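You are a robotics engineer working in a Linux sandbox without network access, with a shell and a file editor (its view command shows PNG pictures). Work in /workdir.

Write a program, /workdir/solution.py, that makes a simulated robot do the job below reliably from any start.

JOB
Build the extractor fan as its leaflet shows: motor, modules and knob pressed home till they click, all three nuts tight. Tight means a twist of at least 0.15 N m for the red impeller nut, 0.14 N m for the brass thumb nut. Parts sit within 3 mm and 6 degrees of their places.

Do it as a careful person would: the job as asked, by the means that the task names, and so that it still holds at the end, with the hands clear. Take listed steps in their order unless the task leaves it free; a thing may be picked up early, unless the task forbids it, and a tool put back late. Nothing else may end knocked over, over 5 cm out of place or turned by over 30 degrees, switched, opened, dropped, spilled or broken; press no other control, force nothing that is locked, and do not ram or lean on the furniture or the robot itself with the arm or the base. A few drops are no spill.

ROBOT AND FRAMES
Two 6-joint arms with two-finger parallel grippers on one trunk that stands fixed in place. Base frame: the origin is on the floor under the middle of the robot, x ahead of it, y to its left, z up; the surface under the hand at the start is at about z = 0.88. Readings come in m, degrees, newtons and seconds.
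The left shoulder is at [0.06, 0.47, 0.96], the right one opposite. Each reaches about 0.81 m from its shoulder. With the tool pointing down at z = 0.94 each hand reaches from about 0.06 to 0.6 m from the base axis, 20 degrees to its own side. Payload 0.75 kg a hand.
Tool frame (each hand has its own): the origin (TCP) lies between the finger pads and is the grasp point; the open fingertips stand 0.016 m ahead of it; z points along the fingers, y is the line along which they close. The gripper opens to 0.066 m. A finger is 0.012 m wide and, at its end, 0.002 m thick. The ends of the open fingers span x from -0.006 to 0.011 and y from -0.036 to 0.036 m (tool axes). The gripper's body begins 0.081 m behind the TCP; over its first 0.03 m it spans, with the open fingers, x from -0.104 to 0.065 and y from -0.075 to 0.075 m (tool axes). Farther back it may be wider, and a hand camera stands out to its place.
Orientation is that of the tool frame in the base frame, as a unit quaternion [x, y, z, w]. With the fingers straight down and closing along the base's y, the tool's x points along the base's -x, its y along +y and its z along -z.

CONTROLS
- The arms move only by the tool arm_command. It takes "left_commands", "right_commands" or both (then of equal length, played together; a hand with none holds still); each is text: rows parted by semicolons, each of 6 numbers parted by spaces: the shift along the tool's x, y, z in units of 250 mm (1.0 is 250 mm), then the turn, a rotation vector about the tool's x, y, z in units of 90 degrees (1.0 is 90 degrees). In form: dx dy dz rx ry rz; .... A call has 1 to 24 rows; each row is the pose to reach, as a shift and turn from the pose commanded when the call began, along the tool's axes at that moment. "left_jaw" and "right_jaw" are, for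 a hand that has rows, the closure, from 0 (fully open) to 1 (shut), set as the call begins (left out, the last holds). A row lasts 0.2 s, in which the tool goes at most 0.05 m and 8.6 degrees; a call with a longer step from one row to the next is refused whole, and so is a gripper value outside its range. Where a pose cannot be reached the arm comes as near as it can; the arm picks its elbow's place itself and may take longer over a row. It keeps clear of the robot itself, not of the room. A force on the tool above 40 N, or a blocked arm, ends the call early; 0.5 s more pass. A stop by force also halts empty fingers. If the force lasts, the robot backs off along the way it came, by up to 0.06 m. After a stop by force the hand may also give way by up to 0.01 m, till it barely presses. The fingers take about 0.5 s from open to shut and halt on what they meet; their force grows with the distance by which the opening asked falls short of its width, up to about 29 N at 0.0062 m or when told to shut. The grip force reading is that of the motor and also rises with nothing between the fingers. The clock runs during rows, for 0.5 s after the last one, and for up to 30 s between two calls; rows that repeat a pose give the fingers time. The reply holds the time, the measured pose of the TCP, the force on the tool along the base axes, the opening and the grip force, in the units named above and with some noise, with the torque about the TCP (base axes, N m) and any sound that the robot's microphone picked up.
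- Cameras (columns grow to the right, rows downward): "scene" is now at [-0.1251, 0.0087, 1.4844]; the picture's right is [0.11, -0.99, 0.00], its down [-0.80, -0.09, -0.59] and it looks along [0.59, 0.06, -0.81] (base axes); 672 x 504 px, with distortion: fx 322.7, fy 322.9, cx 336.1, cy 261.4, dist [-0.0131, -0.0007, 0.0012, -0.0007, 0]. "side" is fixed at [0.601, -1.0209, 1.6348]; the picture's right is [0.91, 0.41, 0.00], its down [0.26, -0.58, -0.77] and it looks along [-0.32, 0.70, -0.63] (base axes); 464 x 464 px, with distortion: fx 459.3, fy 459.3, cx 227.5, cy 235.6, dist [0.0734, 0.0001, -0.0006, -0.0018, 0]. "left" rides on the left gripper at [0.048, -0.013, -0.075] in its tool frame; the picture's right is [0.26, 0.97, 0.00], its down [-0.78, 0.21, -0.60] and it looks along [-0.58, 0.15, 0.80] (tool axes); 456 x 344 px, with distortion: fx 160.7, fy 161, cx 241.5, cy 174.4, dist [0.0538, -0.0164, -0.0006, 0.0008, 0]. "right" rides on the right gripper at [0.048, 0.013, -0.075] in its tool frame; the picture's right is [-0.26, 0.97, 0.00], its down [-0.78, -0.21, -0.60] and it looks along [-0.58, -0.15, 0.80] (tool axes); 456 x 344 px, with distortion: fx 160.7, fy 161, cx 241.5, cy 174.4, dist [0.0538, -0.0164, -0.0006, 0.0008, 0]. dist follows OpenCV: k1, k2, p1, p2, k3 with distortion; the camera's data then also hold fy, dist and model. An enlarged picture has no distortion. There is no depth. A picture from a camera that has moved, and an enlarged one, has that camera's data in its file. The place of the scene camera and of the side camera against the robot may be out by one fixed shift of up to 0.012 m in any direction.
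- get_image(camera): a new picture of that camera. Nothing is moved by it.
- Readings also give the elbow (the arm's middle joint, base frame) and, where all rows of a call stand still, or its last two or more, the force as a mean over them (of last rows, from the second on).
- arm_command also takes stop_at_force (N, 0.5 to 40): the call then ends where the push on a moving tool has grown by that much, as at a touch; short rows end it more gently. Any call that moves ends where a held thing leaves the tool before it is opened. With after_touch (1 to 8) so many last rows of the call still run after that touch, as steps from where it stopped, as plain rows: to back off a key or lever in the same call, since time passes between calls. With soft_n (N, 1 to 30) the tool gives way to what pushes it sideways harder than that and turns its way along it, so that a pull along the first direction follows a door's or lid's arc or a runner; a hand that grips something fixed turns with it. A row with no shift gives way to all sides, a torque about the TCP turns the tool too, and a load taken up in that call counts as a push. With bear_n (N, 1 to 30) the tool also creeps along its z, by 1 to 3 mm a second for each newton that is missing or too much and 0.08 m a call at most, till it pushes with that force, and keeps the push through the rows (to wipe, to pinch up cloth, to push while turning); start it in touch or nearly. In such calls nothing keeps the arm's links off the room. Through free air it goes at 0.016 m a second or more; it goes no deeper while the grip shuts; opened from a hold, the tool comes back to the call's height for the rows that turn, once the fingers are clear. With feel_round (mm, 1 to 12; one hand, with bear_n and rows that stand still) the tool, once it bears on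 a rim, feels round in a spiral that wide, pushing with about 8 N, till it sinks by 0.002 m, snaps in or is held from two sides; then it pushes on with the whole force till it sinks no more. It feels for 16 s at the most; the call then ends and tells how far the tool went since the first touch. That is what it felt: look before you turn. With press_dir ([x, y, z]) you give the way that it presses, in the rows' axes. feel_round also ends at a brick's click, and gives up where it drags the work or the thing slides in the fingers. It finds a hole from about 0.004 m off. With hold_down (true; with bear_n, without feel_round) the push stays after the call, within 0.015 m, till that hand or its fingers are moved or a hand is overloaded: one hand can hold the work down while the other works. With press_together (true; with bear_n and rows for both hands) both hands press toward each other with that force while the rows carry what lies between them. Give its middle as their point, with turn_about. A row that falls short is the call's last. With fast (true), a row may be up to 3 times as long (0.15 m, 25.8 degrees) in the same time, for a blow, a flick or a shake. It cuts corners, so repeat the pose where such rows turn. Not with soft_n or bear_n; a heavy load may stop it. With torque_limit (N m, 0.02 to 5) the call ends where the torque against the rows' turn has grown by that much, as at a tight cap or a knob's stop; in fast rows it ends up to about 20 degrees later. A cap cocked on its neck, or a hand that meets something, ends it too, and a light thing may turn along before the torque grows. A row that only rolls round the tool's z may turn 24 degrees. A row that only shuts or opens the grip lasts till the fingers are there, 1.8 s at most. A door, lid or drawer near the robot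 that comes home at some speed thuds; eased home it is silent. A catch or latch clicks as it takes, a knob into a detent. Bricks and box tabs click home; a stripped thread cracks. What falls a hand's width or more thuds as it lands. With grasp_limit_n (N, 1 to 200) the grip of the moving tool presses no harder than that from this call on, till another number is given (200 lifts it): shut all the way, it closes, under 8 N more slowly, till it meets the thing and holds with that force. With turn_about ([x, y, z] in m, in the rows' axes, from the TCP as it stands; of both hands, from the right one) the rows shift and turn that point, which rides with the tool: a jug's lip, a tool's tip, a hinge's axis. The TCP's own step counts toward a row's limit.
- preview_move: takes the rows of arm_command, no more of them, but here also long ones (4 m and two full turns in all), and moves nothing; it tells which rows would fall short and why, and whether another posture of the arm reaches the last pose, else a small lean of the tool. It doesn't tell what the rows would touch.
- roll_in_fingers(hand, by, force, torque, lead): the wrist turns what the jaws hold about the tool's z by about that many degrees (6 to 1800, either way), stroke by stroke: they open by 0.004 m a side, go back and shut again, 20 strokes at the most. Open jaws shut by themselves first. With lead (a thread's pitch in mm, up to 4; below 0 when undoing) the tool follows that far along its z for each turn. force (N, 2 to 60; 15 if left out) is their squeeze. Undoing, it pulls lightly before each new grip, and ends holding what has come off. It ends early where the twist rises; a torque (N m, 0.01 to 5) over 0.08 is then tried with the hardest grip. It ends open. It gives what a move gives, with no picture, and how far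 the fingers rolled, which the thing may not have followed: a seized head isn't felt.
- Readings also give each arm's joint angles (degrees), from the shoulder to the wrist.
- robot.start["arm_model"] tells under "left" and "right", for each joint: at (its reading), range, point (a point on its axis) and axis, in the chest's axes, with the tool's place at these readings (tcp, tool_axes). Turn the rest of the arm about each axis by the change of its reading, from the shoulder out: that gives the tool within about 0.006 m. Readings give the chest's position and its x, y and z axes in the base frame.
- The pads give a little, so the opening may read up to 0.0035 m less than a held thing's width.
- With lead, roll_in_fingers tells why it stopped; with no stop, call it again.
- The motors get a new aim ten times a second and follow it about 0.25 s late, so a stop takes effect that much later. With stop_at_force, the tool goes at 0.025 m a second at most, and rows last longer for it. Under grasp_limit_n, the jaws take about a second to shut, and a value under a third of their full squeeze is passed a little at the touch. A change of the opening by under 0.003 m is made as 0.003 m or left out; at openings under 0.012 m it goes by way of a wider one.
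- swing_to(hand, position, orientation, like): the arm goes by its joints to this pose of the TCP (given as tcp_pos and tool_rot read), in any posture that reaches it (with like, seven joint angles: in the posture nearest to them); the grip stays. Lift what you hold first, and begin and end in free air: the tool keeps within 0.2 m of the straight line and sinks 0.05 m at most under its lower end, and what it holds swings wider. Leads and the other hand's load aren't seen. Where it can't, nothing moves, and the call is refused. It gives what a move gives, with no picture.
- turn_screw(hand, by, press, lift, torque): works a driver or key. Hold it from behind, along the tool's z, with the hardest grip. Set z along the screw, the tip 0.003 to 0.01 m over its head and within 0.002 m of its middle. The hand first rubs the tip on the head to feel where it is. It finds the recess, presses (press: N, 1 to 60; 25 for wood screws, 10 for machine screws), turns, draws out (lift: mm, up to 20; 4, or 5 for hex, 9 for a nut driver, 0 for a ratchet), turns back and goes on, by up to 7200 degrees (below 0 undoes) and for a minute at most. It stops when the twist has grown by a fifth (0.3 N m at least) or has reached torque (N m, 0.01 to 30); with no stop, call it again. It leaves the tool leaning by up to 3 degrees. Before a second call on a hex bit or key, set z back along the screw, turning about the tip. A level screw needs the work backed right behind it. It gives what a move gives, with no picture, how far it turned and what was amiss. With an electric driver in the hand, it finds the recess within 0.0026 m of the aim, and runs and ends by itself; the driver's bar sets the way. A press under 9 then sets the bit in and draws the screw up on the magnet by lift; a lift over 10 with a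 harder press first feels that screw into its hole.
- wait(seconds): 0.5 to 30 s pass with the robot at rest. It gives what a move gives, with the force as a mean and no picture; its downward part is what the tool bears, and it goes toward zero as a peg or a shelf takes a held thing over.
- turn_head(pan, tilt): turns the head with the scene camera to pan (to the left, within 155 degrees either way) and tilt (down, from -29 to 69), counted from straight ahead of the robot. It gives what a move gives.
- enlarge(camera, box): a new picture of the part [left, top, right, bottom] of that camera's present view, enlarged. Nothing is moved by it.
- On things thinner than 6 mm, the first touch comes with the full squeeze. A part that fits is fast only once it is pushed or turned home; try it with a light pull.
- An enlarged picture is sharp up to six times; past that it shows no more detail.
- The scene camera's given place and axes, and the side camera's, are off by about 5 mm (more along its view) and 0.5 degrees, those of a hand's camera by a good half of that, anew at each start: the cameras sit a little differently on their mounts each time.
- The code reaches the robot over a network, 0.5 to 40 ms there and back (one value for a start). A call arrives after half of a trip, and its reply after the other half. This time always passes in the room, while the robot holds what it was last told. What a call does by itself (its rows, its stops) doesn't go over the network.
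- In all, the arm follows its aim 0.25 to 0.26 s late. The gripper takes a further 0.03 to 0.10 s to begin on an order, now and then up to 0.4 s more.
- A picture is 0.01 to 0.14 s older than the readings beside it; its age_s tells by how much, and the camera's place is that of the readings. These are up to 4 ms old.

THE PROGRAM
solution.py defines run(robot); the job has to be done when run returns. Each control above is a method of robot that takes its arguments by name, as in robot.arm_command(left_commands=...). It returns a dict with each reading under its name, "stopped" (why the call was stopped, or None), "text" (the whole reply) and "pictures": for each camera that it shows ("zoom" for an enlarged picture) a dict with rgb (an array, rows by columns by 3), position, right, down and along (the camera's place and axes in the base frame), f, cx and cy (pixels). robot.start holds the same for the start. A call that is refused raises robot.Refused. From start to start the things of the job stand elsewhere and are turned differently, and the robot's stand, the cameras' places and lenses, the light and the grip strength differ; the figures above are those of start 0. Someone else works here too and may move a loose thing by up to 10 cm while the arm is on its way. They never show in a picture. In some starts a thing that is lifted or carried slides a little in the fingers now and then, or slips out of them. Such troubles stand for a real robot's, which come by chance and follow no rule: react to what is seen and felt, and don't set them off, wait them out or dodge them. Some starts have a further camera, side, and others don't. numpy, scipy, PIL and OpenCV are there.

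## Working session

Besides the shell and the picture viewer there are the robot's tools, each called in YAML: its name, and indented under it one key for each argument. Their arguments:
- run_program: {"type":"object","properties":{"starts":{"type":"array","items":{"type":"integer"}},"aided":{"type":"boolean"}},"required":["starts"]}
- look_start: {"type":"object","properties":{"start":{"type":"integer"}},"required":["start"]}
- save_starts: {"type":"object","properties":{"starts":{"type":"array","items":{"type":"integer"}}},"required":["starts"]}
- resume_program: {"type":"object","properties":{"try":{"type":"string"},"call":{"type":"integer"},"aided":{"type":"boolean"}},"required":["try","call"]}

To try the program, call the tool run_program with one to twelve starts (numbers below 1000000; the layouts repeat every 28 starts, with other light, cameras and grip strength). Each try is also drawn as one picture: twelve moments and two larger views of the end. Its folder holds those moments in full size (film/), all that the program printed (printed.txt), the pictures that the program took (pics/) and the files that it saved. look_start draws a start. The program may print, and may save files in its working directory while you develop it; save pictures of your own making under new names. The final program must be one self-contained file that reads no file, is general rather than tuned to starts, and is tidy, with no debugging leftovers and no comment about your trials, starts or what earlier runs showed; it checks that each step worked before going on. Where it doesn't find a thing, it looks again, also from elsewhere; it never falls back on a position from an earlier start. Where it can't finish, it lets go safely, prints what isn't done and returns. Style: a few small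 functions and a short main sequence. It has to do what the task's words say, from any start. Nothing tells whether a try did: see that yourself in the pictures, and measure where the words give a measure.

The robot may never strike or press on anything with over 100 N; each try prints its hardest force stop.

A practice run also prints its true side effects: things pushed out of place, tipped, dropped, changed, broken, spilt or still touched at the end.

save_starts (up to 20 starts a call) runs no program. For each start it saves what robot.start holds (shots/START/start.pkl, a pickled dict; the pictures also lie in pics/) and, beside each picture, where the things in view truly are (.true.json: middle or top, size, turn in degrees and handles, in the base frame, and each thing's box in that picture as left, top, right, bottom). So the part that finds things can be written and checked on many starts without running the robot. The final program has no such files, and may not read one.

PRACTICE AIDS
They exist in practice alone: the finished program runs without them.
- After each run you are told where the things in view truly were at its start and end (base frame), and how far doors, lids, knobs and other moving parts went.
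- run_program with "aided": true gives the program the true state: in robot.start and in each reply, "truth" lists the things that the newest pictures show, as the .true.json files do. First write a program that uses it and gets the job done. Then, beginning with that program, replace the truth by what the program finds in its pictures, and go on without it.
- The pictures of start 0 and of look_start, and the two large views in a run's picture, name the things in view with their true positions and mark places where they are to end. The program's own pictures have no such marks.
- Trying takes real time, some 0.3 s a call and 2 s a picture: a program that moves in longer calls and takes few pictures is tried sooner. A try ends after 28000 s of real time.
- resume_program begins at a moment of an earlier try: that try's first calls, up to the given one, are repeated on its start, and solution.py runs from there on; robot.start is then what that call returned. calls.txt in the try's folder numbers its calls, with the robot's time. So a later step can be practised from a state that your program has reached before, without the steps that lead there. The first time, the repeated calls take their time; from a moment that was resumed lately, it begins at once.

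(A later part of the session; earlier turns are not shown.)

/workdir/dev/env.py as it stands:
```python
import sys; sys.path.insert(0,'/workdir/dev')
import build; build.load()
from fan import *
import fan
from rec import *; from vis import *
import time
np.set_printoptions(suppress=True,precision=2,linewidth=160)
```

run_program:
  starts: [313,314,315,316,317,318,319,320,321,322,323,324]

```text
start 313: the program ran to its end; ended at 1329 s after 1024 calls; force stops 0; side effects: none; picture: runs/073_start313/film.png
truly, at the start (base frame, m): fan housing middle [0.332, 0.02, 0.934], turned -90.0 degrees; grey duct ring middle [0.377, -0.155, 0.913], turned -90.0 degrees; black impeller middle [0.384, -0.284, 0.903], turned -90.0 degrees; fan cover middle [0.342, 0.351, 0.922], turned 31.0 degrees; fan motor middle [0.255, -0.277, 0.911], turned -84.0 degrees; red impeller nut middle [0.269, -0.118, 0.897], turned -54.0 degrees; blue timer module middle [0.387, 0.155, 0.931], turned -90.0 degrees; green humidity module middle [0.464, 0.106, 0.894], turned -65.0 degrees; yellow capacitor middle [0.243, -0.006, 0.899], turned 99.0 degrees; brass thumb nut middle [0.229, -0.211, 0.895], turned -125.0 degrees; brass thumb nut middle [0.457, -0.246, 0.886], turned -9.0 degrees; blue timer knob middle [0.226, -0.337, 0.896], turned 170.0 degrees; fan parts board middle [0.332, 0.01, 0.884], turned -90.0 degrees; tooth mug middle [0.494, 0.165, 0.928], turned 0.0 degrees; toothbrush middle [0.471, -0.035, 0.888], turned -92.0 degrees; toothbrush middle [0.504, -0.025, 0.888], turned -88.0 degrees
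truly, at the end (base frame, m): fan housing middle [0.318, -0.11, 0.934], turned -91.0 degrees; grey duct ring middle [0.319, -0.083, 0.917], turned -31.0 degrees; black impeller middle [0.318, -0.082, 0.931], turned -19.0 degrees; fan cover middle [0.319, -0.11, 0.948], turned -91.0 degrees; fan motor middle [0.319, -0.083, 0.924], turned -170.0 degrees; red impeller nut middle [0.319, -0.083, 0.953], turned -127.0 degrees; blue timer module middle [0.315, -0.17, 0.935], turned -91.0 degrees; green humidity module middle [0.358, -0.157, 0.915], turned -90.0 degrees; yellow capacitor middle [0.275, -0.167, 0.914], turned -16.0 degrees; brass thumb nut middle [0.367, -0.185, 0.974], turned -145.0 degrees; brass thumb nut middle [0.269, -0.034, 0.974], turned 4.0 degrees; blue timer knob middle [0.315, -0.17, 0.976], turned 139.0 degrees; fan leaflet middle [0.328, -0.605, 1.013], turned -88.0 degrees; spectacles middle [0.479, -0.345, 0.901], turned -90.0 degrees; ultrasonic cleaner start button middle [0.536, -0.39, 0.927], slid to -0.0 (shut 0.0, open 0.003); washing machine start button middle [0.288, 0.45, 0.748], slid to -0.0 (shut 0.0, open 0.003)
truly, parts that move: ultraviolet steriliser start button slides from 0 (shut) to 3 (open) mm: -0 at the start, -0 to -0 on the way, -0 at the end; washing machine start button slides from 0 (shut) to 3 (open) mm: -0 at the start, -0 to -0 on the way, -0 at the end; ultrasonic cleaner start button slides from 0 (shut) to 3 (open) mm: -0 at the start, -0 to -0 on the way, -0 at the end; counter top left drawer slides from 0 (shut) to 391 (open) mm: 0 at the start, 0 to 0 on the way, 0 at the end; electric toothbrush button slides from 0 (shut) to 3 (open) mm: -0 at the start, -0 to -0 on the way, -0 at the end; sensor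 soap dispenser power button slides from 0 (shut) to 3 (open) mm: -0 at the start, -0 to -0 on the way, -0 at the end
The fan is built.

start 314: the program ran to its end; ended at 1410 s after 1079 calls; force stops 4, the hardest at 40 N; side effects: none; picture: runs/073_start314/film.png
truly, at the start (base frame, m): fan housing middle [0.432, -0.03, 0.934], turned -90.0 degrees; grey duct ring middle [0.477, -0.205, 0.913], turned -90.0 degrees; black impeller middle [0.484, -0.334, 0.903], turned -90.0 degrees; fan cover middle [0.444, 0.297, 0.922], turned -110.0 degrees; fan motor middle [0.318, -0.177, 0.911], turned 131.0 degrees; red impeller nut middle [0.373, -0.255, 0.897], turned 24.0 degrees; blue timer module middle [0.487, 0.105, 0.931], turned -90.0 degrees; green humidity module middle [0.438, 0.129, 0.898], turned 57.0 degrees; yellow capacitor middle [0.532, 0.068, 0.899], turned 11.0 degrees; brass thumb nut middle [0.393, -0.325, 0.895], turned 99.0 degrees; brass thumb nut middle [0.328, -0.087, 0.895], turned 162.0 degrees; blue timer knob middle [0.312, -0.313, 0.887], turned -21.0 degrees; fan parts board middle [0.432, -0.04, 0.884], turned -90.0 degrees; tooth mug middle [0.594, 0.115, 0.928], turned 0.0 degrees; toothbrush middle [0.571, -0.085, 0.888], turned -92.0 degrees; toothbrush middle [0.604, -0.075, 0.888], turned -88.0 degrees
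truly, at the end (base frame, m): fan housing middle [0.432, -0.161, 0.934], turned -93.0 degrees; grey duct ring middle [0.433, -0.134, 0.917], turned -30.0 degrees; black impeller middle [0.432, -0.133, 0.931], turned -24.0 degrees; fan cover middle [0.432, -0.16, 0.948], turned -93.0 degrees; fan motor middle [0.433, -0.134, 0.924], turned -60.0 degrees; red impeller nut middle [0.433, -0.134, 0.953], turned -25.0 degrees; blue timer module middle [0.427, -0.22, 0.935], turned -93.0 degrees; green humidity module middle [0.47, -0.209, 0.915], turned -94.0 degrees; yellow capacitor middle [0.386, -0.217, 0.914], turned -154.0 degrees; brass thumb nut middle [0.385, -0.083, 0.974], turned 115.0 degrees; brass thumb nut middle [0.478, -0.238, 0.974], turned -173.0 degrees; blue timer knob middle [0.427, -0.22, 0.976], turned 4.0 degrees; fan leaflet middle [0.417, -0.67, 1.013], turned -90.0 degrees
truly, parts that move: ultraviolet steriliser start button slides from 0 (shut) to 3 (open) mm: -0 at the start, -0 to -0 on the way, -0 at the end; ultrasonic cleaner start button slides from 0 (shut) to 3 (open) mm: -0 at the start, -0 to -0 on the way, -0 at the end; counter top left drawer slides from 0 (shut) to 391 (open) mm: 0 at the start, 0 to 0 on the way, 0 at the end; sensor soap dispenser power button slides from 0 (shut) to 3 (open) mm: -0 at the start, -0 to -0 on the way, -0 at the end; washing machine start button slides from 0 (shut) to 3 (open) mm: -0 at the start, -0 to -0 on the way, -0 at the end
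The fan is built.

start 315: the program ran to its end; ended at 1258 s after 958 calls; force stops 1, the hardest at 40 N; side effects: none; picture: runs/073_start315/film.png
truly, at the start (base frame, m): fan housing middle [0.348, 0.015, 0.934], turned -10.0 degrees; grey duct ring middle [0.377, -0.155, 0.913], turned -90.0 degrees; black impeller middle [0.384, -0.284, 0.903], turned -90.0 degrees; fan cover middle [0.361, 0.293, 0.922], turned 99.0 degrees; fan motor middle [0.228, 0.203, 0.911], turned 176.0 degrees; red impeller nut middle [0.288, -0.156, 0.897], turned 167.0 degrees; blue timer module middle [0.387, 0.155, 0.931], turned -90.0 degrees; green humidity module middle [0.25, 0.266, 0.898], turned 128.0 degrees; yellow capacitor middle [0.49, 0.1, 0.89], turned -168.0 degrees; brass thumb nut middle [0.302, -0.253, 0.895], turned -18.0 degrees; brass thumb nut middle [0.214, -0.312, 0.891], turned 110.0 degrees; blue timer knob middle [0.472, -0.165, 0.887], turned -34.0 degrees; fan parts board middle [0.332, 0.01, 0.884], turned -90.0 degrees; tooth mug middle [0.494, 0.165, 0.928], turned 0.0 degrees; toothbrush middle [0.471, -0.035, 0.888], turned -92.0 degrees; dental retainer middle [0.489, -0.2, 0.885], turned 0.0 degrees
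truly, at the end (base frame, m): fan housing middle [0.326, -0.122, 0.934], turned -30.0 degrees; grey duct ring middle [0.303, -0.109, 0.917], turned -3.0 degrees; black impeller middle [0.303, -0.108, 0.931], turned -113.0 degrees; fan cover middle [0.326, -0.122, 0.948], turned -30.0 degrees; fan motor middle [0.303, -0.109, 0.924], turned 44.0 degrees; red impeller nut middle [0.303, -0.109, 0.953], turned 37.0 degrees; blue timer module middle [0.376, -0.154, 0.935], turned -31.0 degrees; green humidity module middle [0.387, -0.111, 0.915], turned 150.0 degrees; yellow capacitor middle [0.354, -0.188, 0.914], turned -46.0 degrees; brass thumb nut middle [0.416, -0.117, 0.974], turned -37.0 degrees; brass thumb nut middle [0.236, -0.128, 0.974], turned -18.0 degrees; blue timer knob middle [0.376, -0.155, 0.977], turned -89.0 degrees; fan leaflet middle [0.316, -0.632, 1.013], turned -91.0 degrees; spectacles middle [0.479, -0.345, 0.901], turned -90.0 degrees; ultrasonic cleaner start button middle [0.536, -0.39, 0.927], slid to -0.0 (shut 0.0, open 0.003)
truly, parts that move: ultraviolet steriliser start button slides from 0 (shut) to 3 (open) mm: -0 at the start, -0 to -0 on the way, -0 at the end; ultrasonic cleaner start button slides from 0 (shut) to 3 (open) mm: -0 at the start, -0 to -0 on the way, -0 at the end; counter top left drawer slides from 0 (shut) to 391 (open) mm: 0 at the start, 0 to 0 on the way, 0 at the end; sensor soap dispenser power button slides from 0 (shut) to 3 (open) mm: -0 at the start, -0 to -0 on the way, -0 at the end
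The fan is built.

start 316: the program ran to its end; ended at 1382 s after 1014 calls; force stops 0; side effects: none; picture: runs/073_start316/film.png
truly, at the start (base frame, m): fan housing middle [0.49, -0.017, 0.934], turned 13.0 degrees; grey duct ring middle [0.527, -0.205, 0.913], turned -90.0 degrees; black impeller middle [0.534, -0.334, 0.903], turned -90.0 degrees; fan cover middle [0.519, 0.307, 0.922], turned -100.0 degrees; fan motor middle [0.619, -0.273, 0.902], turned 88.0 degrees; red impeller nut middle [0.384, -0.135, 0.897], turned 120.0 degrees; blue timer module middle [0.537, 0.105, 0.931], turned -90.0 degrees; green humidity module middle [0.366, 0.236, 0.896], turned -61.0 degrees; yellow capacitor middle [0.6, 0.184, 0.896], turned 35.0 degrees; brass thumb nut middle [0.387, -0.296, 0.895], turned -105.0 degrees; brass thumb nut middle [0.365, -0.252, 0.892], turned -21.0 degrees; blue timer knob middle [0.392, -0.411, 0.896], turned 104.0 degrees; fan parts board middle [0.482, -0.04, 0.884], turned -90.0 degrees; tooth mug middle [0.644, 0.115, 0.928], turned 0.0 degrees; toothbrush middle [0.621, -0.085, 0.888], turned -92.0 degrees; toothbrush middle [0.654, -0.075, 0.888], turned -88.0 degrees
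truly, at the end (base frame, m): fan housing middle [0.457, -0.18, 0.934], turned -81.0 degrees; grey duct ring middle [0.454, -0.154, 0.917], turned -111.0 degrees; black impeller middle [0.454, -0.153, 0.931], turned -120.0 degrees; fan cover middle [0.458, -0.179, 0.948], turned -81.0 degrees; fan motor middle [0.453, -0.154, 0.924], turned -76.0 degrees; red impeller nut middle [0.453, -0.154, 0.953], turned 88.0 degrees; blue timer module middle [0.465, -0.24, 0.936], turned 99.0 degrees; green humidity module middle [0.504, -0.221, 0.915], turned -81.0 degrees; yellow capacitor middle [0.424, -0.244, 0.914], turned 67.0 degrees; brass thumb nut middle [0.518, -0.247, 0.974], turned -116.0 degrees; brass thumb nut middle [0.397, -0.114, 0.974], turned -133.0 degrees; blue timer knob middle [0.465, -0.24, 0.977], turned -154.0 degrees
truly, parts that move: electric toothbrush button slides from 0 (shut) to 3 (open) mm: -0 at the start, -0 to -0 on the way, -0 at the end; ultraviolet steriliser start button slides from 0 (shut) to 3 (open) mm: -0 at the start, -0 to -0 on the way, -0 at the end; ultrasonic cleaner start button slides from 0 (shut) to 3 (open) mm: -0 at the start, -0 to -0 on the way, -0 at the end; counter top left drawer slides from 0 (shut) to 391 (open) mm: 0 at the start, 0 to 0 on the way, 0 at the end; sensor soap dispenser power button slides from 0 (shut) to 3 (open) mm: -0 at the start, -0 to -0 on the way, -0 at the end; washing machine start button slides from 0 (shut) to 3 (open) mm: -0 at the start, -0 to -0 on the way, -0 at the end
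The fan is built.

start 317: the program ran to its end; ended at 1451 s after 1039 calls; force stops 0; side effects: none; picture: runs/073_start317/film.png
truly, at the start (base frame, m): fan housing middle [0.432, -0.08, 0.934], turned -90.0 degrees; grey duct ring middle [0.477, -0.255, 0.913], turned -90.0 degrees; black impeller middle [0.445, -0.416, 0.903], turned -52.0 degrees; fan cover middle [0.448, 0.207, 0.922], turned -8.0 degrees; fan motor middle [0.376, -0.245, 0.911], turned -137.0 degrees; red impeller nut middle [0.326, -0.363, 0.897], turned 59.0 degrees; blue timer module middle [0.487, 0.055, 0.931], turned -90.0 degrees; green humidity module middle [0.329, -0.016, 0.898], turned 92.0 degrees; yellow capacitor middle [0.405, 0.097, 0.899], turned 62.0 degrees; brass thumb nut middle [0.315, -0.189, 0.892], turned 75.0 degrees; brass thumb nut middle [0.561, -0.336, 0.886], turned -20.0 degrees; blue timer knob middle [0.373, -0.299, 0.896], turned 44.0 degrees; fan parts board middle [0.432, -0.09, 0.884], turned -90.0 degrees; tooth mug middle [0.594, 0.065, 0.928], turned 0.0 degrees; toothbrush middle [0.571, -0.135, 0.888], turned -92.0 degrees; toothbrush middle [0.604, -0.125, 0.888], turned -88.0 degrees
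truly, at the end (base frame, m): fan housing middle [0.431, -0.151, 0.934], turned -92.0 degrees; grey duct ring middle [0.432, -0.124, 0.917], turned -18.0 degrees; black impeller middle [0.432, -0.124, 0.931], turned -5.0 degrees; fan cover middle [0.431, -0.151, 0.948], turned -92.0 degrees; fan motor middle [0.432, -0.124, 0.924], turned -51.0 degrees; red impeller nut middle [0.432, -0.124, 0.953], turned 48.0 degrees; blue timer module middle [0.427, -0.211, 0.935], turned -92.0 degrees; green humidity module middle [0.47, -0.2, 0.915], turned -91.0 degrees; yellow capacitor middle [0.387, -0.208, 0.914], turned -94.0 degrees; brass thumb nut middle [0.384, -0.075, 0.974], turned -76.0 degrees; brass thumb nut middle [0.479, -0.228, 0.974], turned 148.0 degrees; blue timer knob middle [0.427, -0.212, 0.976], turned 13.0 degrees
truly, parts that move: ultraviolet steriliser start button slides from 0 (shut) to 3 (open) mm: -0 at the start, -0 to -0 on the way, -0 at the end; ultrasonic cleaner start button slides from 0 (shut) to 3 (open) mm: -0 at the start, -0 to -0 on the way, -0 at the end; counter top left drawer slides from 0 (shut) to 391 (open) mm: 0 at the start, 0 to 0 on the way, 0 at the end; electric toothbrush button slides from 0 (shut) to 3 (open) mm: -0 at the start, -0 to -0 on the way, -0 at the end; sensor soap dispenser power button slides from 0 (shut) to 3 (open) mm: -0 at the start, -0 to -0 on the way, -0 at the end
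the brass nut is not in the fingers as it was; trying again
the brass nut is not where it was; trying again
The fan is built.

start 318: the program ran to its end; ended at 1531 s after 1124 calls; force stops 0; side effects: none; picture: runs/073_start318/film.png
truly, at the start (base frame, m): fan housing middle [0.332, 0.02, 0.934], turned -90.0 degrees; grey duct ring middle [0.377, -0.155, 0.913], turned -90.0 degrees; black impeller middle [0.384, -0.284, 0.903], turned -90.0 degrees; fan cover middle [0.332, 0.29, 0.922], turned -90.0 degrees; fan motor middle [0.224, -0.146, 0.911], turned 178.0 degrees; red impeller nut middle [0.461, -0.194, 0.892], turned -17.0 degrees; blue timer module middle [0.387, 0.155, 0.931], turned -90.0 degrees; green humidity module middle [0.431, -0.028, 0.898], turned 161.0 degrees; yellow capacitor middle [0.427, 0.291, 0.899], turned -78.0 degrees; brass thumb nut middle [0.27, -0.306, 0.895], turned 89.0 degrees; brass thumb nut middle [0.291, -0.182, 0.895], turned 11.0 degrees; blue timer knob middle [0.211, -0.044, 0.887], turned -179.0 degrees; fan parts board middle [0.332, 0.01, 0.884], turned -90.0 degrees; tooth mug middle [0.494, 0.165, 0.928], turned 0.0 degrees; toothbrush middle [0.471, -0.035, 0.888], turned -92.0 degrees; toothbrush middle [0.504, -0.025, 0.888], turned -88.0 degrees
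truly, at the end (base frame, m): fan housing middle [0.332, -0.014, 0.934], turned -88.0 degrees; grey duct ring middle [0.331, 0.014, 0.917], turned -28.0 degrees; black impeller middle [0.33, 0.014, 0.931], turned -1.0 degrees; fan cover middle [0.332, -0.014, 0.948], turned -88.0 degrees; fan motor middle [0.331, 0.013, 0.924], turned -179.0 degrees; red impeller nut middle [0.331, 0.013, 0.953], turned -60.0 degrees; blue timer module middle [0.332, -0.074, 0.935], turned -87.0 degrees; green humidity module middle [0.374, -0.059, 0.915], turned 92.0 degrees; yellow capacitor middle [0.291, -0.073, 0.914], turned 47.0 degrees; brass thumb nut middle [0.385, -0.087, 0.974], turned 143.0 degrees; brass thumb nut middle [0.28, 0.06, 0.974], turned 178.0 degrees; blue timer knob middle [0.331, -0.074, 0.977], turned -114.0 degrees; fan leaflet middle [0.32, -0.608, 1.013], turned -90.0 degrees; spectacles middle [0.479, -0.345, 0.901], turned -90.0 degrees; ultrasonic cleaner start button middle [0.536, -0.39, 0.927], slid to -0.0 (shut 0.0, open 0.003); silver bangle middle [0.494, -0.49, 0.884], turned 0.0 degrees
truly, parts that move: ultrasonic cleaner start button slides from 0 (shut) to 3 (open) mm: -0 at the start, -0 to -0 on the way, -0 at the end; ultraviolet steriliser start button slides from 0 (shut) to 3 (open) mm: -0 at the start, -0 to -0 on the way, -0 at the end; counter top left drawer slides from 0 (shut) to 391 (open) mm: 0 at the start, 0 to 0 on the way, 0 at the end; sensor soap dispenser power button slides from 0 (shut) to 3 (open) mm: -0 at the start, -0 to -0 on the way, -0 at the end; electric toothbrush button slides from 0 (shut) to 3 (open) mm: -0 at the start, -0 to -0 on the way, -0 at the end
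the fingers missed the brass nut; trying again
The fan is built.

start 319: the program ran to its end; ended at 1472 s after 1094 calls; force stops 0; side effects: none; picture: runs/073_start319/film.png
truly, at the start (base frame, m): fan housing middle [0.482, -0.03, 0.934], turned -90.0 degrees; grey duct ring middle [0.527, -0.205, 0.913], turned -90.0 degrees; black impeller middle [0.504, -0.34, 0.903], turned -98.0 degrees; fan cover middle [0.536, 0.307, 0.921], turned 164.0 degrees; fan motor middle [0.367, -0.065, 0.911], turned -127.0 degrees; red impeller nut middle [0.608, -0.257, 0.893], turned -51.0 degrees; blue timer module middle [0.537, 0.105, 0.931], turned -90.0 degrees; green humidity module middle [0.4, 0.173, 0.898], turned -145.0 degrees; yellow capacitor middle [0.389, 0.071, 0.899], turned 90.0 degrees; brass thumb nut middle [0.407, -0.266, 0.895], turned 156.0 degrees; brass thumb nut middle [0.361, -0.346, 0.886], turned 137.0 degrees; blue timer knob middle [0.363, -0.124, 0.889], turned 92.0 degrees; fan parts board middle [0.482, -0.04, 0.884], turned -90.0 degrees; toothbrush middle [0.621, -0.085, 0.888], turned -92.0 degrees; tooth mug middle [0.644, 0.115, 0.928], turned 0.0 degrees
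truly, at the end (base frame, m): fan housing middle [0.489, -0.22, 0.934], turned 80.0 degrees; grey duct ring middle [0.484, -0.247, 0.917], turned 139.0 degrees; black impeller middle [0.484, -0.248, 0.931], turned 71.0 degrees; fan cover middle [0.489, -0.22, 0.948], turned 80.0 degrees; fan motor middle [0.484, -0.247, 0.924], turned -112.0 degrees; red impeller nut middle [0.484, -0.247, 0.953], turned 78.0 degrees; blue timer module middle [0.501, -0.161, 0.935], turned -100.0 degrees; green humidity module middle [0.458, -0.167, 0.915], turned 80.0 degrees; yellow capacitor middle [0.542, -0.171, 0.914], turned -115.0 degrees; brass thumb nut middle [0.453, -0.138, 0.974], turned 52.0 degrees; brass thumb nut middle [0.525, -0.303, 0.974], turned 137.0 degrees; blue timer knob middle [0.501, -0.161, 0.976], turned -85.0 degrees
truly, parts that move: counter top left drawer slides from 0 (shut) to 391 (open) mm: 0 at the start, 0 to 0 on the way, 0 at the end; ultraviolet steriliser start button slides from 0 (shut) to 3 (open) mm: -0 at the start, -0 to -0 on the way, -0 at the end; ultrasonic cleaner start button slides from 0 (shut) to 3 (open) mm: -0 at the start, -0 to -0 on the way, -0 at the end; washing machine start button slides from 0 (shut) to 3 (open) mm: -0 at the start, -0 to -0 on the way, -0 at the end
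the duct ring is not where it was; trying again
The fan is built.

start 320: the program ran to its end; ended at 1566 s after 1148 calls; force stops 0; side effects: none; picture: runs/073_start320/film.png
truly, at the start (base frame, m): fan housing middle [0.332, 0.02, 0.934], turned -90.0 degrees; grey duct ring middle [0.377, -0.155, 0.913], turned -90.0 degrees; black impeller middle [0.37, -0.32, 0.903], turned 132.0 degrees; fan cover middle [0.368, 0.289, 0.922], turned -8.0 degrees; fan motor middle [0.267, -0.154, 0.911], turned 139.0 degrees; red impeller nut middle [0.213, -0.158, 0.893], turned -164.0 degrees; blue timer module middle [0.387, 0.155, 0.931], turned -90.0 degrees; green humidity module middle [0.472, 0.109, 0.889], turned -102.0 degrees; yellow capacitor middle [0.226, 0.075, 0.899], turned -32.0 degrees; brass thumb nut middle [0.224, -0.227, 0.895], turned 72.0 degrees; brass thumb nut middle [0.286, -0.231, 0.895], turned 113.0 degrees; blue timer knob middle [0.224, -0.307, 0.896], turned 80.0 degrees; fan parts board middle [0.332, 0.01, 0.884], turned -90.0 degrees; tooth mug middle [0.494, 0.165, 0.928], turned 0.0 degrees; toothbrush middle [0.471, -0.035, 0.888], turned -92.0 degrees; toothbrush middle [0.504, -0.025, 0.888], turned -88.0 degrees
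truly, at the end (base frame, m): fan housing middle [0.345, -0.071, 0.934], turned -57.0 degrees; grey duct ring middle [0.331, -0.049, 0.917], turned 3.0 degrees; black impeller middle [0.331, -0.047, 0.931], turned -105.0 degrees; fan cover middle [0.345, -0.071, 0.948], turned -56.0 degrees; fan motor middle [0.331, -0.048, 0.924], turned -121.0 degrees; red impeller nut middle [0.331, -0.048, 0.953], turned 108.0 degrees; blue timer module middle [0.376, -0.123, 0.935], turned 123.0 degrees; green humidity module middle [0.404, -0.089, 0.915], turned -57.0 degrees; yellow capacitor middle [0.341, -0.143, 0.914], turned 20.0 degrees; brass thumb nut middle [0.428, -0.107, 0.974], turned 60.0 degrees; brass thumb nut middle [0.263, -0.035, 0.974], turned 107.0 degrees; blue timer knob middle [0.376, -0.123, 0.976], turned 92.0 degrees; fan leaflet middle [0.334, -0.605, 1.013], turned -90.0 degrees; spectacles middle [0.479, -0.345, 0.901], turned -90.0 degrees
truly, parts that move: ultraviolet steriliser start button slides from 0 (shut) to 3 (open) mm: -0 at the start, -0 to -0 on the way, -0 at the end; ultrasonic cleaner start button slides from 0 (shut) to 3 (open) mm: -0 at the start, -0 to -0 on the way, -0 at the end; sensor soap dispenser power button slides from 0 (shut) to 3 (open) mm: -0 at the start, -0 to -0 on the way, -0 at the end; electric toothbrush button slides from 0 (shut) to 3 (open) mm: -0 at the start, -0 to -0 on the way, -0 at the end; counter top left drawer slides from 0 (shut) to 391 (open) mm: 0 at the start, 0 to 0 on the way, 0 at the end
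the humidity module is not where it was; trying again
the humidity module is not where it was; trying again
the humidity module is not where it was; trying again
The fan is built.

start 321: the program ran to its end; ended at 1431 s after 1097 calls; force stops 0; side effects: none; picture: runs/073_start321/film.png
truly, at the start (base frame, m): fan housing middle [0.332, 0.02, 0.934], turned -90.0 degrees; grey duct ring middle [0.39, -0.139, 0.913], turned -2.0 degrees; black impeller middle [0.384, -0.284, 0.903], turned -90.0 degrees; fan cover middle [0.374, 0.336, 0.922], turned 37.0 degrees; fan motor middle [0.235, -0.147, 0.911], turned -66.0 degrees; red impeller nut middle [0.275, -0.235, 0.897], turned -139.0 degrees; blue timer module middle [0.387, 0.155, 0.931], turned -90.0 degrees; green humidity module middle [0.235, 0.012, 0.898], turned 8.0 degrees; yellow capacitor middle [0.258, 0.19, 0.899], turned 54.0 degrees; brass thumb nut middle [0.228, -0.2, 0.895], turned -25.0 degrees; brass thumb nut middle [0.215, -0.254, 0.892], turned 37.0 degrees; blue timer knob middle [0.309, -0.316, 0.896], turned -128.0 degrees; fan parts board middle [0.332, 0.01, 0.884], turned -90.0 degrees; tooth mug middle [0.494, 0.165, 0.928], turned 0.0 degrees; toothbrush middle [0.471, -0.035, 0.888], turned -92.0 degrees; sensor soap dispenser power button middle [0.609, 0.315, 1.054], slid to -0.0 (shut 0.0, open 0.003)
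truly, at the end (base frame, m): fan housing middle [0.306, 0.015, 0.934], turned -113.0 degrees; grey duct ring middle [0.316, 0.039, 0.917], turned 19.0 degrees; black impeller middle [0.317, 0.041, 0.931], turned -31.0 degrees; fan cover middle [0.306, 0.015, 0.948], turned -114.0 degrees; fan motor middle [0.317, 0.04, 0.924], turned 161.0 degrees; red impeller nut middle [0.317, 0.04, 0.953], turned 179.0 degrees; blue timer module middle [0.28, -0.04, 0.935], turned -113.0 degrees; green humidity module middle [0.324, -0.044, 0.915], turned 66.0 degrees; yellow capacitor middle [0.243, -0.021, 0.914], turned 127.0 degrees; brass thumb nut middle [0.322, -0.074, 0.974], turned 8.0 degrees; brass thumb nut middle [0.29, 0.103, 0.974], turned -136.0 degrees; blue timer knob middle [0.28, -0.04, 0.977], turned -114.0 degrees; fan leaflet middle [0.322, -0.618, 1.013], turned -92.0 degrees; spectacles middle [0.479, -0.345, 0.901], turned -90.0 degrees
truly, parts that move: sensor soap dispenser power button slides from 0 (shut) to 3 (open) mm: -0 at the start, -0 to -0 on the way, -0 at the end; ultraviolet steriliser start button slides from 0 (shut) to 3 (open) mm: -0 at the start, -0 to -0 on the way, -0 at the end; ultrasonic cleaner start button slides from 0 (shut) to 3 (open) mm: -0 at the start, -0 to -0 on the way, -0 at the end; counter top left drawer slides from 0 (shut) to 391 (open) mm: 0 at the start, 0 to 0 on the way, 0 at the end; electric toothbrush button slides from 0 (shut) to 3 (open) mm: -0 at the start, -0 to -0 on the way, -0 at the end; washing machine start button slides from 0 (shut) to 3 (open) mm: -0 at the start, -0 to -0 on the way, -0 at the end
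The fan is built.

start 322: the program ran to its end; ended at 1419 s after 1074 calls; force stops 0; side effects: none; picture: runs/073_start322/film.png
truly, at the start (base frame, m): fan housing middle [0.478, 0.057, 0.934], turned -179.0 degrees; grey duct ring middle [0.527, -0.155, 0.913], turned -90.0 degrees; black impeller middle [0.498, -0.295, 0.903], turned -101.0 degrees; fan cover middle [0.539, 0.325, 0.922], turned -51.0 degrees; fan motor middle [0.375, -0.316, 0.911], turned -90.0 degrees; red impeller nut middle [0.454, -0.042, 0.897], turned -103.0 degrees; blue timer module middle [0.537, 0.155, 0.931], turned -90.0 degrees; green humidity module middle [0.377, 0.247, 0.898], turned 134.0 degrees; yellow capacitor middle [0.503, 0.177, 0.899], turned -21.0 degrees; brass thumb nut middle [0.399, -0.168, 0.895], turned 58.0 degrees; brass thumb nut middle [0.366, -0.224, 0.892], turned 71.0 degrees; blue timer knob middle [0.575, -0.355, 0.896], turned 121.0 degrees; fan parts board middle [0.482, 0.01, 0.884], turned -90.0 degrees; toothbrush middle [0.621, -0.035, 0.888], turned -92.0 degrees; tooth mug middle [0.644, 0.165, 0.928], turned 0.0 degrees; toothbrush middle [0.654, -0.025, 0.888], turned -88.0 degrees
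truly, at the end (base frame, m): fan housing middle [0.483, -0.059, 0.934], turned 37.0 degrees; grey duct ring middle [0.462, -0.076, 0.917], turned -171.0 degrees; black impeller middle [0.462, -0.077, 0.931], turned 160.0 degrees; fan cover middle [0.483, -0.06, 0.948], turned 37.0 degrees; fan motor middle [0.461, -0.076, 0.924], turned 50.0 degrees; red impeller nut middle [0.461, -0.076, 0.953], turned 74.0 degrees; blue timer module middle [0.532, -0.025, 0.935], turned -142.0 degrees; green humidity module middle [0.496, 0.001, 0.915], turned 37.0 degrees; yellow capacitor middle [0.555, -0.059, 0.914], turned -156.0 degrees; brass thumb nut middle [0.512, 0.026, 0.974], turned -61.0 degrees; brass thumb nut middle [0.453, -0.145, 0.974], turned -51.0 degrees; blue timer knob middle [0.532, -0.025, 0.976], turned -142.0 degrees; fan leaflet middle [0.476, -0.61, 1.013], turned -91.0 degrees
truly, parts that move: ultraviolet steriliser start button slides from 0 (shut) to 3 (open) mm: -0 at the start, -0 to -0 on the way, -0 at the end; ultrasonic cleaner start button slides from 0 (shut) to 3 (open) mm: -0 at the start, -0 to -0 on the way, -0 at the end; counter top left drawer slides from 0 (shut) to 391 (open) mm: 0 at the start, 0 to 0 on the way, 0 at the end; washing machine programme dial turns from 0 (shut) to 240 (open) degrees: -0 at the start, -0 to -0 on the way, -0 at the end; sensor soap dispenser power button slides from 0 (shut) to 3 (open) mm: -0 at the start, -0 to -0 on the way, -0 at the end; washing machine start button slides from 0 (shut) to 3 (open) mm: -0 at the start, -0 to -0 on the way, -0 at the end
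The fan is built.

start 323: the program ran to its end; ended at 1515 s after 1084 calls; force stops 0; side effects: none; picture: runs/073_start323/film.png
truly, at the start (base frame, m): fan housing middle [0.432, 0.02, 0.934], turned -90.0 degrees; grey duct ring middle [0.493, -0.169, 0.913], turned 89.0 degrees; black impeller middle [0.484, -0.284, 0.903], turned -90.0 degrees; fan cover middle [0.432, 0.29, 0.922], turned -90.0 degrees; fan motor middle [0.37, -0.125, 0.92], turned -90.0 degrees; red impeller nut middle [0.329, -0.196, 0.897], turned 92.0 degrees; blue timer module middle [0.487, 0.155, 0.931], turned -90.0 degrees; green humidity module middle [0.533, -0.057, 0.898], turned 30.0 degrees; yellow capacitor middle [0.338, -0.007, 0.899], turned -176.0 degrees; brass thumb nut middle [0.334, -0.261, 0.895], turned 89.0 degrees; brass thumb nut middle [0.445, -0.357, 0.895], turned -150.0 degrees; blue timer knob middle [0.396, -0.379, 0.889], turned -179.0 degrees; fan parts board middle [0.432, 0.01, 0.884], turned -90.0 degrees; toothbrush middle [0.571, -0.035, 0.888], turned -92.0 degrees; tooth mug middle [0.594, 0.165, 0.928], turned 0.0 degrees; toothbrush middle [0.604, -0.025, 0.888], turned -88.0 degrees
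truly, at the end (base frame, m): fan housing middle [0.432, -0.153, 0.934], turned -91.0 degrees; grey duct ring middle [0.433, -0.126, 0.917], turned 164.0 degrees; black impeller middle [0.432, -0.126, 0.931], turned -10.0 degrees; fan cover middle [0.432, -0.153, 0.948], turned -91.0 degrees; fan motor middle [0.433, -0.126, 0.924], turned -69.0 degrees; red impeller nut middle [0.433, -0.126, 0.953], turned 43.0 degrees; blue timer module middle [0.429, -0.213, 0.935], turned -91.0 degrees; green humidity module middle [0.472, -0.201, 0.915], turned -91.0 degrees; yellow capacitor middle [0.389, -0.21, 0.914], turned 119.0 degrees; brass thumb nut middle [0.383, -0.077, 0.974], turned 54.0 degrees; brass thumb nut middle [0.481, -0.229, 0.974], turned 126.0 degrees; blue timer knob middle [0.429, -0.213, 0.977], turned 16.0 degrees; fan leaflet middle [0.417, -0.632, 1.013], turned -91.0 degrees
truly, parts that move: ultraviolet steriliser start button slides from 0 (shut) to 3 (open) mm: -0 at the start, -0 to -0 on the way, -0 at the end; ultrasonic cleaner start button slides from 0 (shut) to 3 (open) mm: -0 at the start, -0 to -0 on the way, -0 at the end; sensor soap dispenser power button slides from 0 (shut) to 3 (open) mm: -0 at the start, -0 to -0 on the way, -0 at the end; counter top left drawer slides from 0 (shut) to 391 (open) mm: 0 at the start, 0 to 0 on the way, 0 at the end; electric toothbrush button slides from 0 (shut) to 3 (open) mm: -0 at the start, -0 to -0 on the way, -0 at the end; washing machine start button slides from 0 (shut) to 3 (open) mm: -0 at the start, -0 to -0 on the way, -0 at the end
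the cover is not in the fingers as it was; trying again
The fan is built.

start 324: the program ran to its end; ended at 1960 s after 1779 calls; force stops 0; side effects: none; picture: runs/073_start324/film.png
truly, at the start (base frame, m): fan housing middle [0.482, 0.07, 0.934], turned -90.0 degrees; grey duct ring middle [0.527, -0.105, 0.913], turned -90.0 degrees; black impeller middle [0.534, -0.234, 0.903], turned -90.0 degrees; fan cover middle [0.451, 0.388, 0.922], turned -59.0 degrees; fan motor middle [0.381, -0.075, 0.911], turned 152.0 degrees; red impeller nut middle [0.365, -0.145, 0.893], turned -104.0 degrees; blue timer module middle [0.537, 0.205, 0.931], turned -90.0 degrees; green humidity module middle [0.361, 0.202, 0.894], turned 6.0 degrees; yellow capacitor middle [0.448, 0.184, 0.899], turned 128.0 degrees; brass thumb nut middle [0.429, -0.289, 0.895], turned -111.0 degrees; brass thumb nut middle [0.375, -0.282, 0.895], turned 70.0 degrees; blue timer knob middle [0.446, -0.13, 0.896], turned 12.0 degrees; fan parts board middle [0.482, 0.06, 0.884], turned -90.0 degrees; tooth mug middle [0.644, 0.215, 0.928], turned 0.0 degrees; toothbrush middle [0.621, 0.015, 0.888], turned -92.0 degrees; dental retainer middle [0.639, -0.15, 0.885], turned 0.0 degrees
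truly, at the end (base frame, m): fan housing middle [0.467, 0.051, 0.934], turned -50.0 degrees; grey duct ring middle [0.45, 0.072, 0.917], turned -33.0 degrees; black impeller middle [0.449, 0.071, 0.931], turned 18.0 degrees; fan cover middle [0.452, 0.389, 0.922], turned -60.0 degrees; fan motor middle [0.45, 0.072, 0.924], turned 175.0 degrees; red impeller nut middle [0.364, -0.144, 0.893], turned -103.0 degrees; blue timer module middle [0.538, 0.206, 0.931], turned -90.0 degrees; green humidity module middle [0.361, 0.202, 0.894], turned 6.0 degrees; yellow capacitor middle [0.448, 0.187, 0.899], turned 100.0 degrees; brass thumb nut middle [0.429, -0.288, 0.895], turned -111.0 degrees; brass thumb nut middle [0.375, -0.281, 0.895], turned 70.0 degrees; blue timer knob middle [0.399, 0.0, 0.896], turned 12.0 degrees; fan leaflet middle [0.473, -0.602, 1.013], turned -88.0 degrees
truly, parts that move: ultraviolet steriliser start button slides from 0 (shut) to 3 (open) mm: -0 at the start, -0 to -0 on the way, -0 at the end; counter top left drawer slides from 0 (shut) to 391 (open) mm: 0 at the start, 0 to 0 on the way, 0 at the end; ultrasonic cleaner start button slides from 0 (shut) to 3 (open) mm: -0 at the start, -0 to -0 on the way, -0 at the end
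there is no way to bring the red nut home; trying again
there is no way to bring the red nut home; trying again
there is no way to bring the red nut home; trying again
there is no way to bring the red nut home; trying again
there is no way to bring the red nut home; trying again
there is no way to bring the red nut home; trying again
there is no way to bring the red nut home; trying again
there is no way to bring the red nut home; trying again
there is no way to bring the red nut home; trying again
there is no way to bring the red nut home; trying again
there is no way to bring the red nut home; trying again
there is no way to bring the red nut home; trying again
there is no way to bring the red nut home; trying again
there is no way to bring the red nut home; trying again
there is no way to bring the red nut home
Not done: red nut, humidity module, capacitor, timer module, cover, brass nut, brass nut, knob
```

```bash
cd /workdir; ls runs/073_start324/pics | tail -12; cat dev/sh.py | cut -c1-220; python dev/sh.py 073_start324 "$(ls runs/073_start324/pics/*.png | sed 's/.*\///;s/_.*//' | sort -n | tail -12 | python -c 'import sys;print([int(l) for l in sys.stdin])')"
```

```text
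980_zoom.json
980_zoom.png
985_zoom.json
985_zoom.png
987_zoom.json
987_zoom.png
993_zoom.json
993_zoom.png
995_zoom.json
995_zoom.png
997_zoom.json
997_zoom.png
"sh.py RUN_START a b [step] : sheet of picture files a..b (w= c=)"
import sys;exec(open('/workdir/dev/env.py').read())
w=250;c=5;A=[]
for a in sys.argv[1:]:
    if '=' in a: exec(a)
    else: A.append(a)
fs={int(os.path.basename(f).split('_')[0]):f for f in glob.glob(f'/workdir/runs/{A[0]}/pics/*.png')}
ns=eval(A[1]);ims=[];lab=[]
for n in ns:
    if n in fs:
        im=picture(fs[n])['rgb'];k=w/im.shape[1];ims.append(cv2.resize(np.clip(im*1.25,0,255).astype(np.uint8),(w,w*3//4),interpolation=cv2.INTER_AREA));lab.append(n)
sheet(ims,c,labels=lab)
```

View /workdir/runs/073_start324/film.png

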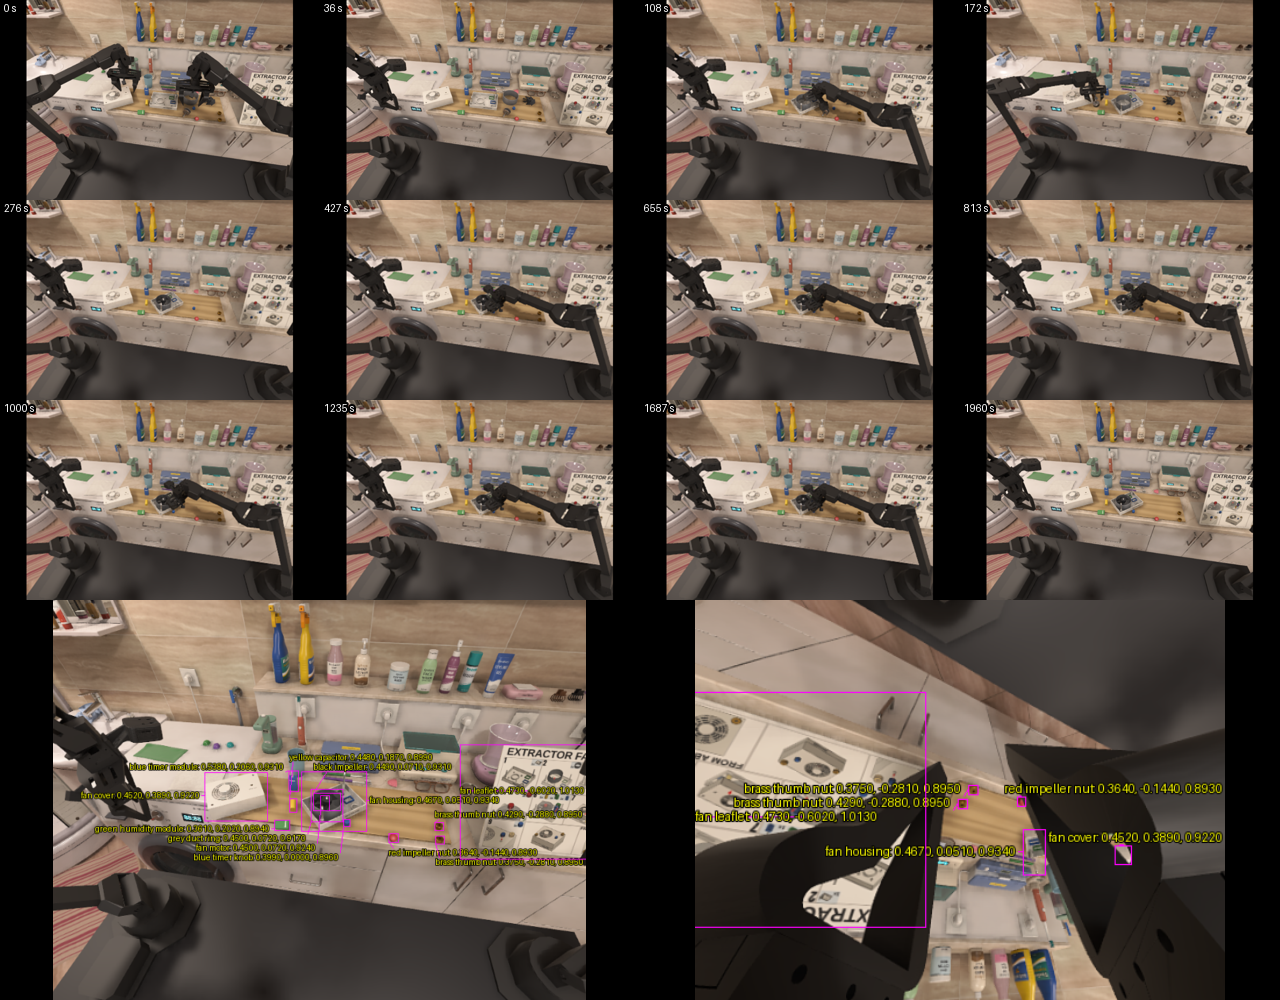

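View /tmp/m.png

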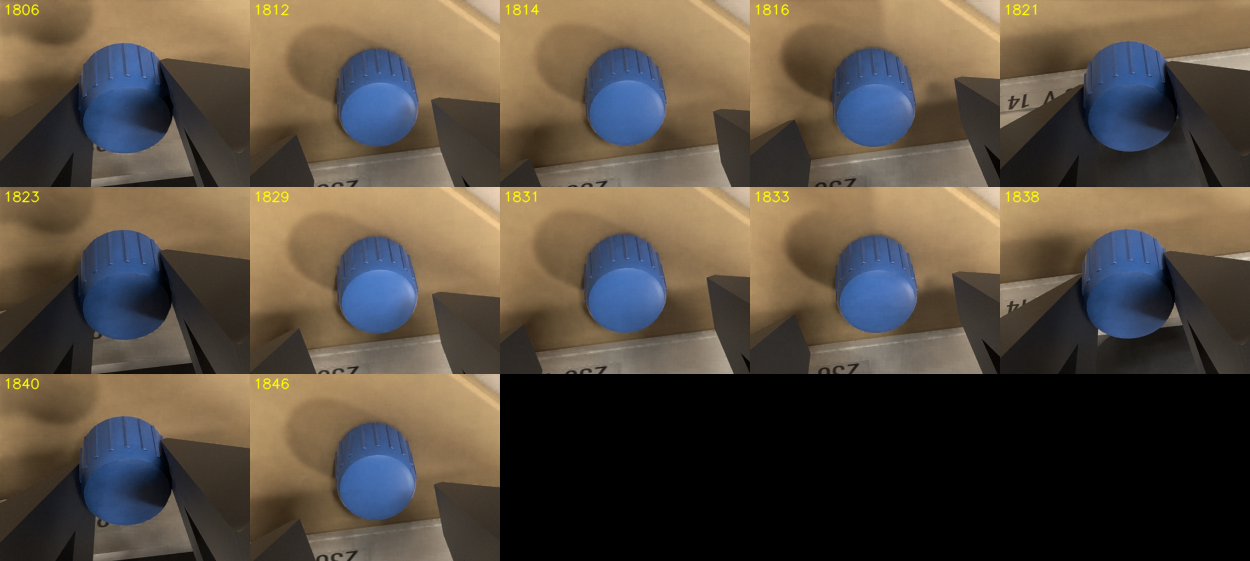

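```bash
cd /workdir; nproc; free -g | head -2; ls data/cks | tr '\n' ' '; echo; python - <<'E'
import glob,collections,os
d=collections.defaultdict(list)
for r in sorted(glob.glob('runs/*_start*')):
    c=sorted(glob.glob(r+'/ck_00*.pkl'))
    if c and int(os.path.basename(r)[:3])>=50: d[int(r.split('start')[1])%28].append(c[0][5:])
for k in sorted(d): print(k,len(d[k]),d[k][-1])
E
```

```text
2
               total        used        free      shared  buff/cache   available
Mem:               3           0           3           0           0           3
ck_0214_l20.pkl ck_0383_l17.pkl imp20.pkl ready14.pkl ready15.pkl ready16.pkl ready17.pkl ready18.pkl ready19.pkl ready20.pkl ready21.pkl ready22.pkl ready23.pkl ready24.pkl ready25.pkl ready26.pkl ready27.pkl 
0 2 054_start84/ck_0046.pkl
1 4 071_start309/ck_0047.pkl
2 4 064_start170/ck_0052.pkl
3 3 064_start143/ck_0050.pkl
4 5 069_start200/ck_0046.pkl
5 3 069_start201/ck_0046.pkl
6 3 069_start202/ck_0046.pkl
7 5 069_start203/ck_0046.pkl
8 3 069_start204/ck_0046.pkl
9 2 069_start205/ck_0054.pkl
10 4 069_start206/ck_0046.pkl
11 2 069_start207/ck_0046.pkl
12 2 069_start208/ck_0051.pkl
13 3 069_start209/ck_0049.pkl
14 2 069_start210/ck_0046.pkl
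15 4 069_start211/ck_0056.pkl
16 1 059_start128/ck_0047.pkl
17 4 059_start129/ck_0051.pkl
18 1 061_start158/ck_0049.pkl
19 1 061_start159/ck_0046.pkl
20 4 061_start160/ck_0054.pkl
21 3 061_start161/ck_0048.pkl
22 3 059_start134/ck_0051.pkl
23 2 064_start163/ck_0051.pkl
24 1 061_start164/ck_0046.pkl
25 4 071_start305/ck_0053.pkl
26 1 071_start306/ck_0046.pkl
```

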